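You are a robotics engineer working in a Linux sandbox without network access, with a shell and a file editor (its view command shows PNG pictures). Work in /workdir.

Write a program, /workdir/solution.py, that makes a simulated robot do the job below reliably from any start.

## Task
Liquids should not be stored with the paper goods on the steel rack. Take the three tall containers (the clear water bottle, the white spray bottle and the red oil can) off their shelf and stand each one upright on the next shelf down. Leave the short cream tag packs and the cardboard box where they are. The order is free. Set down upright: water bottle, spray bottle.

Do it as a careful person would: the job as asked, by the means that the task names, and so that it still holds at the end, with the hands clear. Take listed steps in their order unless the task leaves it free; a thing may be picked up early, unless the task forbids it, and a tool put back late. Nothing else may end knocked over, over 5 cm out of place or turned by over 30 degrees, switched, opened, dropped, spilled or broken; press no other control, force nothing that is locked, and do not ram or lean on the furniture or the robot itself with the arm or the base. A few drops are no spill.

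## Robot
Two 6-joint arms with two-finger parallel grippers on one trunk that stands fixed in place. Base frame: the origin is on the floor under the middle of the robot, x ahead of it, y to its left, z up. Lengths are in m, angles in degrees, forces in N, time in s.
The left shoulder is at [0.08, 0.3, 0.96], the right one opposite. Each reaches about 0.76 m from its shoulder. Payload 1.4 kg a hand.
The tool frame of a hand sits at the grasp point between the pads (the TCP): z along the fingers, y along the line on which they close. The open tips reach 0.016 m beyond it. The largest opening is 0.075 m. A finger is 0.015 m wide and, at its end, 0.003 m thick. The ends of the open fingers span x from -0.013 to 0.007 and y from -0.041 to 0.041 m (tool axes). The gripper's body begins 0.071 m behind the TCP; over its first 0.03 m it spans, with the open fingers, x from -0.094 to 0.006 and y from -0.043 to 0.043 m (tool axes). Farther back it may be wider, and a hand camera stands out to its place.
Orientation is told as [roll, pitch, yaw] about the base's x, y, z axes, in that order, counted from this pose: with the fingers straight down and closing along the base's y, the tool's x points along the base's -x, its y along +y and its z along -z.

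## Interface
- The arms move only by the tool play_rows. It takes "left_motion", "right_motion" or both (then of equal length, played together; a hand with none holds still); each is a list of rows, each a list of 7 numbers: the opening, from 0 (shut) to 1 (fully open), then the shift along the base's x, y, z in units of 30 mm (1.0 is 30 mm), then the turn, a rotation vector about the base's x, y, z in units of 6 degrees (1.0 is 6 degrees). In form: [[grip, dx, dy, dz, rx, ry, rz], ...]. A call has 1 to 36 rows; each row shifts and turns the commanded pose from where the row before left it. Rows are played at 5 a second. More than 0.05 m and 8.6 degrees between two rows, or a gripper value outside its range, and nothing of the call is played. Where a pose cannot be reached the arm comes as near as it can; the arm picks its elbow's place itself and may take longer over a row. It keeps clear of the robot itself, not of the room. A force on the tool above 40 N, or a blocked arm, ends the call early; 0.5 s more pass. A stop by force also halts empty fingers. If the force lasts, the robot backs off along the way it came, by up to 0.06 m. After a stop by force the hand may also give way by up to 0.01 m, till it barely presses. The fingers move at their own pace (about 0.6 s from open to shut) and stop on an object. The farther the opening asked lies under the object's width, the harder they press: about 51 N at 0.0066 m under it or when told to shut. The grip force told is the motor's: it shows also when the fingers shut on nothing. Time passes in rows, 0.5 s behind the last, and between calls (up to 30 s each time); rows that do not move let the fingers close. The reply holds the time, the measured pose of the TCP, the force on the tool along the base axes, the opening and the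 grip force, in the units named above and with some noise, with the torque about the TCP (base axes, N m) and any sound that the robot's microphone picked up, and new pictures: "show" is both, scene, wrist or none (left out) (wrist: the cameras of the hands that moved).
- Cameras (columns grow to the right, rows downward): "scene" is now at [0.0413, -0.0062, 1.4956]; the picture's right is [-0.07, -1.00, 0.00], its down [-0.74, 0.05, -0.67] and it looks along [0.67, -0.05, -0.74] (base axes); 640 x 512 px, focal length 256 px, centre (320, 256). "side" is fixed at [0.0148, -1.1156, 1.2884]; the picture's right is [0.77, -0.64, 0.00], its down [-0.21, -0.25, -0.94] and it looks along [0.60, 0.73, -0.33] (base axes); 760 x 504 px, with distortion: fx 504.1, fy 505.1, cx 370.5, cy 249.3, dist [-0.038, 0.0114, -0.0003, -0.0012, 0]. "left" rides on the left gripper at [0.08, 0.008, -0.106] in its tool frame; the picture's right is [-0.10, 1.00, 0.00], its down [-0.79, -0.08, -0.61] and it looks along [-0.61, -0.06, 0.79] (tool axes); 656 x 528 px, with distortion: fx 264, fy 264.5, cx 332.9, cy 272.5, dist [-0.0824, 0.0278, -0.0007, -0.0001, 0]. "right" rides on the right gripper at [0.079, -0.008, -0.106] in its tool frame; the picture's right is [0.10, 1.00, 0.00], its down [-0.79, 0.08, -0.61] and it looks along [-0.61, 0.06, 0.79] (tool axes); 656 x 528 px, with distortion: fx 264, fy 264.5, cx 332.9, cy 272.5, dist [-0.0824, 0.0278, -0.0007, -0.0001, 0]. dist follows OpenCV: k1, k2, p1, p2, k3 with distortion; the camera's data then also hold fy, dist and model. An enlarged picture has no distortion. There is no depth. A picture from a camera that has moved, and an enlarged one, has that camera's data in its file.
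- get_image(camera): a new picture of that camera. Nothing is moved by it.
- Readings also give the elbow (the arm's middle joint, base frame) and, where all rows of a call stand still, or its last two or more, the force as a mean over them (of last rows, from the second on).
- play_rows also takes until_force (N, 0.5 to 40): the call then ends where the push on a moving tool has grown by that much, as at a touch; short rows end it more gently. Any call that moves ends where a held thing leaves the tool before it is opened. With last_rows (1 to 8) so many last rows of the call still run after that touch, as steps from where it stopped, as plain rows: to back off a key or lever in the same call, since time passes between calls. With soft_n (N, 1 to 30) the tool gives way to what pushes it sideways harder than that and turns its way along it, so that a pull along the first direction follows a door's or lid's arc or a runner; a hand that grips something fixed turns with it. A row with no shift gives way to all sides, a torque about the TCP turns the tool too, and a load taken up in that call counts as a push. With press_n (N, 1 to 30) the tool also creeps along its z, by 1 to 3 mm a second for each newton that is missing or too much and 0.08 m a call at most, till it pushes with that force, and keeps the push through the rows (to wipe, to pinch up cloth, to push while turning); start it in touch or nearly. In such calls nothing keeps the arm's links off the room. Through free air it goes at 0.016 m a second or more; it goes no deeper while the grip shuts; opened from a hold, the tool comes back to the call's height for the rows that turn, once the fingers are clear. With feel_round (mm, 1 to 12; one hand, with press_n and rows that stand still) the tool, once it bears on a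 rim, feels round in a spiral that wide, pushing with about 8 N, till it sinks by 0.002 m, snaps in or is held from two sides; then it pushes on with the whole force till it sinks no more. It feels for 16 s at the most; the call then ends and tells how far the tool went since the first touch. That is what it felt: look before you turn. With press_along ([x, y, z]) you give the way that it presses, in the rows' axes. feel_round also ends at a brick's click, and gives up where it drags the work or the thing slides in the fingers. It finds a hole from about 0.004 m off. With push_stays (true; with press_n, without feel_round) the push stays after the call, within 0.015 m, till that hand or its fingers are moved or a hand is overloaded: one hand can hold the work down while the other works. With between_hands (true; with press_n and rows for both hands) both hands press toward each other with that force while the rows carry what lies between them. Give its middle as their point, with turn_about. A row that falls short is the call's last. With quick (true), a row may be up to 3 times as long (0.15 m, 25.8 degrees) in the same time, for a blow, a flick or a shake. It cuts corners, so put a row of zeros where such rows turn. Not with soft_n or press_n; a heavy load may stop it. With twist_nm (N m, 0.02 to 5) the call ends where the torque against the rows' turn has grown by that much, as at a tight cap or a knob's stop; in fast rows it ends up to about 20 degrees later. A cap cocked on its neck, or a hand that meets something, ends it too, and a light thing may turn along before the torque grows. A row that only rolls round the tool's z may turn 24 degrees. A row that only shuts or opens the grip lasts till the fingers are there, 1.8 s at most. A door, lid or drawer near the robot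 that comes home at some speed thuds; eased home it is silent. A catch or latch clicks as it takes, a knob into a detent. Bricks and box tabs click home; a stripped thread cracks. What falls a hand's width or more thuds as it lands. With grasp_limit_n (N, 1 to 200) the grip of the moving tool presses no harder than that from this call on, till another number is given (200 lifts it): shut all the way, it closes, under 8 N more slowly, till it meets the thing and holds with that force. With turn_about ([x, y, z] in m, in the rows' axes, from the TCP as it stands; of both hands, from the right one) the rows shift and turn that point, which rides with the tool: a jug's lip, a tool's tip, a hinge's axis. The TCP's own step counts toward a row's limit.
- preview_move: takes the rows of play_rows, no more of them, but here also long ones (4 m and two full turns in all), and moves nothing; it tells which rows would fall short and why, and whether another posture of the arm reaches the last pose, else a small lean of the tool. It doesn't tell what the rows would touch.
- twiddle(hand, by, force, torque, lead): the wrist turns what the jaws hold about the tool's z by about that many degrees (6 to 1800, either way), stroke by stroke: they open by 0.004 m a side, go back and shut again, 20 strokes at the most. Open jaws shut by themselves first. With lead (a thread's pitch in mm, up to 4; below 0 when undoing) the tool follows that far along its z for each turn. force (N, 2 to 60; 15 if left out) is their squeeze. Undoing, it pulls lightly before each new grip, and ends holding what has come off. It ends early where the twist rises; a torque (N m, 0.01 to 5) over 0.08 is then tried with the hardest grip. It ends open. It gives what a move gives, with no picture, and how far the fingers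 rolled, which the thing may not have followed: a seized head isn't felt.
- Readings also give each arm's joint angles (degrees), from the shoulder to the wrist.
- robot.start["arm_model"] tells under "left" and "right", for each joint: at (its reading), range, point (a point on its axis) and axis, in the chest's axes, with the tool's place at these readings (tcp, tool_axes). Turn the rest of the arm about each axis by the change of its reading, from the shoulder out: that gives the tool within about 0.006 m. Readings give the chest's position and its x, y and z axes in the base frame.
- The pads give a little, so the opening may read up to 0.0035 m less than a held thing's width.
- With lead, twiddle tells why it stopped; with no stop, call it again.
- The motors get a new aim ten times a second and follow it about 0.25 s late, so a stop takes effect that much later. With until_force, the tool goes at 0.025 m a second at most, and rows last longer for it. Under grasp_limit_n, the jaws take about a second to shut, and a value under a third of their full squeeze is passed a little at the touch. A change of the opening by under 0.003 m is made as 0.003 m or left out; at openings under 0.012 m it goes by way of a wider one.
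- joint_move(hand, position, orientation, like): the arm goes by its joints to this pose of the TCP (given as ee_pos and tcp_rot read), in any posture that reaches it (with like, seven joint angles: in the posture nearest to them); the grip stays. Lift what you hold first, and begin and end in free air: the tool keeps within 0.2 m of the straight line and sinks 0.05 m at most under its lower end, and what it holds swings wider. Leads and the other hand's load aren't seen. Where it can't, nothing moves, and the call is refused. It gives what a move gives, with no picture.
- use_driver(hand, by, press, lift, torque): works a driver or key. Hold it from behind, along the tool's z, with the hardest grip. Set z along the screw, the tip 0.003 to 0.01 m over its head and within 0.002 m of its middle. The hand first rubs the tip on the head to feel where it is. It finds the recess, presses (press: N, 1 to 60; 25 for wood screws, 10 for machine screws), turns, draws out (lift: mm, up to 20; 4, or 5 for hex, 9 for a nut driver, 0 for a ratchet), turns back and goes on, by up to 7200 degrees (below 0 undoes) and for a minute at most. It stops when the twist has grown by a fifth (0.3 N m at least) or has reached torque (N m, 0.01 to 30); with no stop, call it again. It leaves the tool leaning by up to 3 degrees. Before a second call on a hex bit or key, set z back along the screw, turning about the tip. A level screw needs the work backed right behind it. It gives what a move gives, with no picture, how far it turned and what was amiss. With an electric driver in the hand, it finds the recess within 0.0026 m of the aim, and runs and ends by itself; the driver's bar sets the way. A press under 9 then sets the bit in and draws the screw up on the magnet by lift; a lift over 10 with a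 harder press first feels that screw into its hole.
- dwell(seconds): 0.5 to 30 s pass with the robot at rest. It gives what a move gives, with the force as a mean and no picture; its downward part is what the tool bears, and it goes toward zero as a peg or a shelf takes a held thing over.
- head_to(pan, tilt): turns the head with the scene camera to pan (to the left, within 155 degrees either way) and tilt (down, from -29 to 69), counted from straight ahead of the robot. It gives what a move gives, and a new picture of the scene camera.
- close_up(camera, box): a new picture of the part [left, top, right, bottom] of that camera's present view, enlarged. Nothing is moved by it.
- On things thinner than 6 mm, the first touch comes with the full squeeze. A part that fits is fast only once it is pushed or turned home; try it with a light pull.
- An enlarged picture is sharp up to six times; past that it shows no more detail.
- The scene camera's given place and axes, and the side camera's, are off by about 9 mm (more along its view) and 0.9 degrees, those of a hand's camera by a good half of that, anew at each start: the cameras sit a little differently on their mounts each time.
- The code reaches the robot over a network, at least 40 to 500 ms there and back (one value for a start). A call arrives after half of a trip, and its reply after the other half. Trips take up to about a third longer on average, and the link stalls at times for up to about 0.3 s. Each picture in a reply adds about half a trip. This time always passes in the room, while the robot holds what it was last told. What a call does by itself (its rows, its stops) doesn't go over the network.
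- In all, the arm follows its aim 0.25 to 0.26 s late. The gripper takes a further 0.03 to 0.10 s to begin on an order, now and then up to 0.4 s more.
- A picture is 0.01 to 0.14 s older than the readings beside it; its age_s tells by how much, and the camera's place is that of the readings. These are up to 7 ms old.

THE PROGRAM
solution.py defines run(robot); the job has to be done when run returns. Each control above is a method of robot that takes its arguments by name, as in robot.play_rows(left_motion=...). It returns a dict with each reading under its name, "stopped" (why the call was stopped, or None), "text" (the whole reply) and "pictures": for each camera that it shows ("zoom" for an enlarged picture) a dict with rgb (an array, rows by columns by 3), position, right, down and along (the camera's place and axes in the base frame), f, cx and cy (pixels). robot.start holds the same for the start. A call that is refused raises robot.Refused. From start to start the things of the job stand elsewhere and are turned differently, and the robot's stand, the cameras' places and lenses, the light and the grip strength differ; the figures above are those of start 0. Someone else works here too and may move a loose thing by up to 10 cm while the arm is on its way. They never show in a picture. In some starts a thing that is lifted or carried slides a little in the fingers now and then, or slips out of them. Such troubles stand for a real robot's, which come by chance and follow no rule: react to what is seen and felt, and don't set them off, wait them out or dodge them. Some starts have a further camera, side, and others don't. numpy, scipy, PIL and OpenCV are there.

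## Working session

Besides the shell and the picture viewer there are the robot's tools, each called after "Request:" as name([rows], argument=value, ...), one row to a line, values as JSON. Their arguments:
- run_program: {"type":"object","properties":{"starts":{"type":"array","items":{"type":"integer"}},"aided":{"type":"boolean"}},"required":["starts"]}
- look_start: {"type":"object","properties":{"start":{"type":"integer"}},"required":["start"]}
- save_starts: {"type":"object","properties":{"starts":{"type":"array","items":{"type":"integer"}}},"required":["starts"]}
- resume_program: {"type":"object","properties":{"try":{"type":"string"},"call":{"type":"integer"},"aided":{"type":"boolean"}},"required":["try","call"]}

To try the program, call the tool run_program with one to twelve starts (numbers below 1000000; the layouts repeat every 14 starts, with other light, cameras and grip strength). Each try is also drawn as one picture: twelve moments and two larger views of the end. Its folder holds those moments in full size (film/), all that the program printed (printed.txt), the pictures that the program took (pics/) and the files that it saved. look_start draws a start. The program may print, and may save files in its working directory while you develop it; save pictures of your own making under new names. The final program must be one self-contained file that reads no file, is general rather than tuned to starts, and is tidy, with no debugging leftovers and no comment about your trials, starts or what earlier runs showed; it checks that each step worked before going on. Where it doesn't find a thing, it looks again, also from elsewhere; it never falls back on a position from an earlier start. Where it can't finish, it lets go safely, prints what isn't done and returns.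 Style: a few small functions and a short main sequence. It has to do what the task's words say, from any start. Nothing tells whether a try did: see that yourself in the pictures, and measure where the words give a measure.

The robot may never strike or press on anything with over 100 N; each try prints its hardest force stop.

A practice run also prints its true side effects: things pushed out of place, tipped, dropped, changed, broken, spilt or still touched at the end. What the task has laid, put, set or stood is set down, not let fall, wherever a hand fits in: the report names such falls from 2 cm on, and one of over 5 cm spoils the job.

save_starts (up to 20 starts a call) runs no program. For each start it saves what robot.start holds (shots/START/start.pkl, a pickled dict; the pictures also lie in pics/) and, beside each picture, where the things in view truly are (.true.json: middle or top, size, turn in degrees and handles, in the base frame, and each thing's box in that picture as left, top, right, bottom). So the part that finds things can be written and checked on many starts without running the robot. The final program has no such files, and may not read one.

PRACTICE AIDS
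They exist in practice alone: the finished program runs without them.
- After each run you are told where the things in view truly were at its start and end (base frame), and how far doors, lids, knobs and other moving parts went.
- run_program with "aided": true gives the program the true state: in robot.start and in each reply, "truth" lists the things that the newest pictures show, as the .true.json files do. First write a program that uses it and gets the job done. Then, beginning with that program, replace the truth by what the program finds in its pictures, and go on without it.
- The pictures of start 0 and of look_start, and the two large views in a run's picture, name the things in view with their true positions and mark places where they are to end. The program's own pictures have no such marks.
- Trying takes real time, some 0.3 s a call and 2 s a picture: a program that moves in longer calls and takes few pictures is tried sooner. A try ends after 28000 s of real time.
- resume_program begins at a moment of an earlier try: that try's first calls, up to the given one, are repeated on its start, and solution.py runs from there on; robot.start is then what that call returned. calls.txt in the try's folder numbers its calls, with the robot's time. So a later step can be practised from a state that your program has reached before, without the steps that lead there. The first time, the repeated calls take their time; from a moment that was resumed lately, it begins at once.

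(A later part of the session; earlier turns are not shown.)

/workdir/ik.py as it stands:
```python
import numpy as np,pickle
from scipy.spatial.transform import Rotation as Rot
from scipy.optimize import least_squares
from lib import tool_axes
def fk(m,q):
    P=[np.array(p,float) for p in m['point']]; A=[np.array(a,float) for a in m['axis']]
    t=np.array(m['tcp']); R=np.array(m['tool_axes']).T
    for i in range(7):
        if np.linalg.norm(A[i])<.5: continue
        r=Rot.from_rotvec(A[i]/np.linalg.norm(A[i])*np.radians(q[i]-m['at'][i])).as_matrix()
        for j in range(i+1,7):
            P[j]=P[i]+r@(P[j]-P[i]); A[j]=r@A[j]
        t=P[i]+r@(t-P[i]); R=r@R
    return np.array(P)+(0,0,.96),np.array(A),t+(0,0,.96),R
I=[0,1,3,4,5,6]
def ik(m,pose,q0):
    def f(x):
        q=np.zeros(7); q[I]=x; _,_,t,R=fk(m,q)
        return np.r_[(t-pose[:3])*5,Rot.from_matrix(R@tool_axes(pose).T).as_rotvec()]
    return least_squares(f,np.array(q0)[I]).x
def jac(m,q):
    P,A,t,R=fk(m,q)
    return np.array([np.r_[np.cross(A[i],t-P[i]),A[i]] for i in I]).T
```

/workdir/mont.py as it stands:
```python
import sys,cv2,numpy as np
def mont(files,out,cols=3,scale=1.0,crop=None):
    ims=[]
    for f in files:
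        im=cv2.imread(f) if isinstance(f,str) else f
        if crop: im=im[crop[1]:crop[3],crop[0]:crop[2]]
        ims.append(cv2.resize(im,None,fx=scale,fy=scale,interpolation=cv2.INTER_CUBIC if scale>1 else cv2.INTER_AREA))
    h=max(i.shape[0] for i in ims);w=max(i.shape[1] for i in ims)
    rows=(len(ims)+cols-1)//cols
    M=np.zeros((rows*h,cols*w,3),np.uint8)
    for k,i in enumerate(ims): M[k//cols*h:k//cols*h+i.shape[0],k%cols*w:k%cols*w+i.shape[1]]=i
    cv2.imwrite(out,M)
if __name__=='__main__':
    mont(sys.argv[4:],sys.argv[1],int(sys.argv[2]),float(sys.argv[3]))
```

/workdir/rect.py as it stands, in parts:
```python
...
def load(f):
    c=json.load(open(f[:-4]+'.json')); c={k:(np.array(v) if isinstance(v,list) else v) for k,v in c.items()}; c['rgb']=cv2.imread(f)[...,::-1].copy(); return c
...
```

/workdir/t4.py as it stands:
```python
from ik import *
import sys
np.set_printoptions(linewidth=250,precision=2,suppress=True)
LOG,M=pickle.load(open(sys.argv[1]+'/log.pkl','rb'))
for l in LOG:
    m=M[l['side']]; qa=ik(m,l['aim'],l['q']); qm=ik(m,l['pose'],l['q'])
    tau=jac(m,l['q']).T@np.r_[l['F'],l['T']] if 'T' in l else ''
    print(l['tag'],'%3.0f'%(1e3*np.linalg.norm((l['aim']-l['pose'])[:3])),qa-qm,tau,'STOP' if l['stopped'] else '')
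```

Request:
run_program(starts=[5], aided=true)

```text
start 5: the program crashed; ended at 47 s after 21 calls; force stops 0; side effects: spray is still touched; picture: runs/014_start5/film.png
truly, at the start (base frame, m): water bottle middle [0.669, 0.084, 1.054], turned 123.0 degrees; fourth rack shelf top [0.715, -0.15, 0.524], turned -90.0 degrees; spray bottle middle [0.602, -0.02, 1.083], turned 164.0 degrees; oil can middle [0.584, -0.129, 1.041], turned -179.0 degrees; small tag pack middle [0.58, 0.308, 0.966], turned -4.0 degrees; extra large tag pack middle [0.58, -0.287, 0.966], turned 3.0 degrees; small tag pack middle [0.58, 0.223, 0.966], turned -3.0 degrees
truly, at the end (base frame, m): water bottle middle [0.669, 0.084, 1.054], turned 123.0 degrees; fourth rack shelf top [0.715, -0.15, 0.524], turned -90.0 degrees; spray bottle middle [0.405, -0.063, 0.803], turned 90.0 degrees; oil can middle [0.584, -0.129, 1.041], turned -179.0 degrees; spray bottle trigger middle [0.411, -0.116, 0.885], turned to -0.0 degrees (shut 0.0, open 20.0); extra large tag pack middle [0.58, -0.287, 0.966], turned 3.0 degrees; small tag pack middle [0.58, 0.223, 0.966], turned -3.0 degrees; large tag pack middle [0.8, -0.072, 0.966], turned -90.0 degrees; large tag pack middle [0.8, -0.192, 0.966], turned -90.0 degrees; medium tag pack middle [0.8, 0.048, 0.966], turned -90.0 degrees; lid middle [0.669, 0.084, 1.158], turned 123.0 degrees; small tag pack middle [0.58, 0.308, 0.966], turned -4.0 degrees; packing carton middle [0.677, -0.532, 1.008], turned -90.0 degrees
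truly, parts that move: spray bottle trigger turns from 0 (shut) to 20 (open) degrees: -0 at the start, -0 to -0 on the way, -0 at the end
5  -9.578  -0.659] err [ 0.5  0.1 -0.5  0.7  0.4 -0.7] w0.0304 (array([  7.,  -1., -58.]), 4) None
load [  0.401   0.1     1.049 -69.566  -9.792  -0.397] err [ 0.9 -0.4 -1.   0.4  0.2 -0.4] w0.0304 (array([  8.,  -1., -58.]), 4) None
load [  0.401   0.102   1.039 -69.386  -1.381  -1.155] err [  0.5   1.7 -10.6   0.6   0.6  -1.2] w0.0304 (array([  4.,   7., -58.]), 9) None
load [  0.401   0.1     1.049 -69.897  -9.7    -0.034] err [ 0.9 -0.5 -0.7  0.1  0.3 -0. ] w0.0304 (array([  8.,  -2., -57.]), 3) None
load [  0.398   0.002   1.046 -79.763  -9.59   -0.44 ] err [-2.4  1.5 -4.2  0.2  0.4 -0.4] w0.0294 (array([  9.,   2., -63.]), 2) None
load [  0.397  -0.097   1.047 -84.861  -9.689  -0.461] err [-3.   2.6 -3.3  0.1  0.3 -0.5] w0.0294 (array([  9.,   1., -65.]), 2) None
load [  0.4    -0.099   0.977 -84.566  -8.789  -0.449] err [ 0.2  0.9 26.5  0.4  1.2 -0.4] w0.0294 (array([  9.,   3., -64.]), 3) None
load [  0.397  -0.098   0.874 -84.497  -0.246  -1.277] err [-2.9  2.4 23.7  0.5  1.8 -1.3] w0.0294 (array([  7.,  13., -64.]), 11) None
load [  0.4    -0.075   0.866 -81.905   0.563  -0.945] err [  0.4 -24.8  66.3  -1.9   2.6  -0.9] w0.0294 (array([  5.,  12., -62.]), 12) None
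Traceback (most recent call last):
  File "solution.py", line 539, in run
    if go(*a): break
       ~~^^^^
  File "solution.py", line 537, in go
    def go(x,y,z,yaw,dp=0): return h.move(np.array([x,y*sg,z,yaw*sg,g[4]+dp,0]),pace=.02,show='wrist')
                                   ~~~~~~^^^^^^^^^^^^^^^^^^^^^^^^^^^^^^^^^^^^^^^^^^^^^^^^^^^^^^^^^^^^^
  File "solution.py", line 516, in move
    return s.rows(s.path(corners,pace),s.W,**o)
           ~~~~~~^^^^^^^^^^^^^^^^^^^^^^^^^^^^^^
  File "solution.py", line 497, in rows
    r=s.play(np.c_[np.diff(P,axis=0)/.03,(RR[1:]*RR[:-1].inv()).as_rotvec(degrees=True)/6],**o)
  File "solution.py", line 465, in play
    return self.read(self.robot.play_rows(**{f"{self.side}_motion": rows}, **options))
                     ~~~~~~~~~~~~~~~~~~~~^^^^^^^^^^^^^^^^^^^^^^^^^^^^^^^^^^^^^^^^^^^^
Refused: row 1 steps farther than a row can; nothing moved
```

```bash
cd /workdir; cut -c1-200 runs/014_start5/printed.txt | head -22; python3 - <<'E'
import pickle,cv2,numpy as np
from mont import mont
L,M=pickle.load(open('runs/014_start5/log.pkl','rb'))
ims=[]
for l in [l for l in L if 'pic' in l][:12]:
    im=np.ascontiguousarray(l['pic']['rgb'][60:420,180:500,::-1]); cv2.putText(im,l['tag'][:6],(5,20),0,.6,(0,255,255),2); ims.append(im)
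mont(ims,'v/slide.png',6,1.0)
E
python3 t4.py runs/014_start5
```

```text
 [ 0.299  0.32   1.029  0.043 45.7    0.102] err [-0.8 -0.5 -0.7  0.   0.7  0.1] w0.0750 [] None
 [ 0.3   -0.32   1.03   0.128 45.499  0.305] err [-0.3  0.5  0.   0.1  0.5  0.3] w0.0750 [] None
spray bottle left [  0.598  -0.019   1.134  -7.    -10.      0.   ]
free [ 0.49  -0.004  1.114 -6.89  -9.699 -0.12 ] err [-0.9  2.  -0.5  0.1  0.3 -0.1] w0.0750 (array([112., -16., -31.]), 0) None
free [  0.546  -0.011   1.127  -6.579 -10.197  -0.234] err [-3.1  1.7  2.   0.4 -0.2 -0.2] w0.0521 (array([ 56.,  -9., -44.]), 0) None
free [  0.595  -0.017   1.137  -6.71  -10.499   0.111] err [-3.2  2.   3.1  0.3 -0.5  0.1] w0.0521 (array([  7.,  -3., -54.]), 0) None
shut [  0.596  -0.019   1.137  -7.21  -10.299   0.109] err [-0.3 -0.2  0.3 -0.1  0.  -0. ] w0.0338 (array([  7.,  -0., -54.]), 0) None
out [  0.401   0.1     1.143 -68.906  -9.329  -1.156] err [ 0.7  0.  -7.5  1.1  0.7 -1.2] w0.0304 (array([  7.,  -1., -58.]), 4) None
load [  0.401   0.1     1.143 -69.325  -9.66   -0.888] err [ 0.7  0.  -7.   0.7  0.3 -0.9] w0.0304 (array([  7.,  -1., -59.]), 4) None
load [  0.401   0.1     1.099 -69.345  -9.578  -0.659] err [ 0.5  0.1 -0.5  0.7  0.4 -0.7] w0.0304 (array([  7.,  -1., -58.]), 4) None
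load [  0.401   0.1     1.049 -69.566  -9.792  -0.397] err [ 0.9 -0.4 -1.   0.4  0.2 -0.4] w0.0304 (array([  8.,  -1., -58.]), 4) None
load [  0.401   0.102   1.039 -69.386  -1.381  -1.155] err [  0.5   1.7 -10.6   0.6   0.6  -1.2] w0.0304 (array([  4.,   7., -58.]), 9) None
load [  0.401   0.1     1.049 -69.897  -9.7    -0.034] err [ 0.9 -0.5 -0.7  0.1  0.3 -0. ] w0.0304 (array([  8.,  -2., -57.]), 3) None
load [  0.398   0.002   1.046 -79.763  -9.59   -0.44 ] err [-2.4  1.5 -4.2  0.2  0.4 -0.4] w0.0294 (array([  9.,   2., -63.]), 2) None
load [  0.397  -0.097   1.047 -84.861  -9.689  -0.461] err [-3.   2.6 -3.3  0.1  0.3 -0.5] w0.0294 (array([  9.,   1., -65.]), 2) None
load [  0.4    -0.099   0.977 -84.566  -8.789  -0.449] err [ 0.2  0.9 26.5  0.4  1.2 -0.4] w0.0294 (array([  9.,   3., -64.]), 3) None
load [  0.397  -0.098   0.874 -84.497  -0.246  -1.277] err [-2.9  2.4 23.7  0.5  1.8 -1.3] w0.0294 (array([  7.,  13., -64.]), 11) None
load [  0.4    -0.075   0.866 -81.905   0.563  -0.945] err [  0.4 -24.8  66.3  -1.9   2.6  -0.9] w0.0294 (array([  5.,  12., -62.]), 12) None
Traceback (most recent call last):
free   2 [ 0.08  0.48 -0.39 -0.47 -0.07 -0.36]  
free   4 [-0.23  0.63 -0.66  0.37 -0.61  0.07]  
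free   5 [-0.16  0.74 -0.95  0.85 -0.38  0.53]  
shut   0 [-0.01  0.07 -0.04 -0.04  0.09 -0.02]  
out  49 [-0.24 -1.46 -2.89 -7.37  1.08  0.85]  
load  49 [-0.12 -1.89 -2.92 -5.98  1.5   0.23]  
load  41 [-0.12 -1.1  -1.77 -7.94  1.54  0.58]  
load  39 [-0.16 -1.56 -1.62 -6.91  1.65  0.36]  
load  49 [ 0.19 -2.72 -2.81 -5.19  0.01  0.02]  
load  39 [-0.12 -1.59 -1.42 -7.03  2.03  0.62]  
load  50 [ 0.03 -1.8  -2.71 -6.63  1.68  0.25]  
load  61 [ 0.04 -1.98 -3.15 -7.02  1.35 -0.08]  
load  28 [ -0.     3.81  -1.95 -15.12   1.19   1.07]  
load  31 [ -0.14   4.56  -4.   -13.98  -0.36   0.77]  
load  31 [ -2.79  14.26  -2.36 -26.06  -0.6    2.01]  
```

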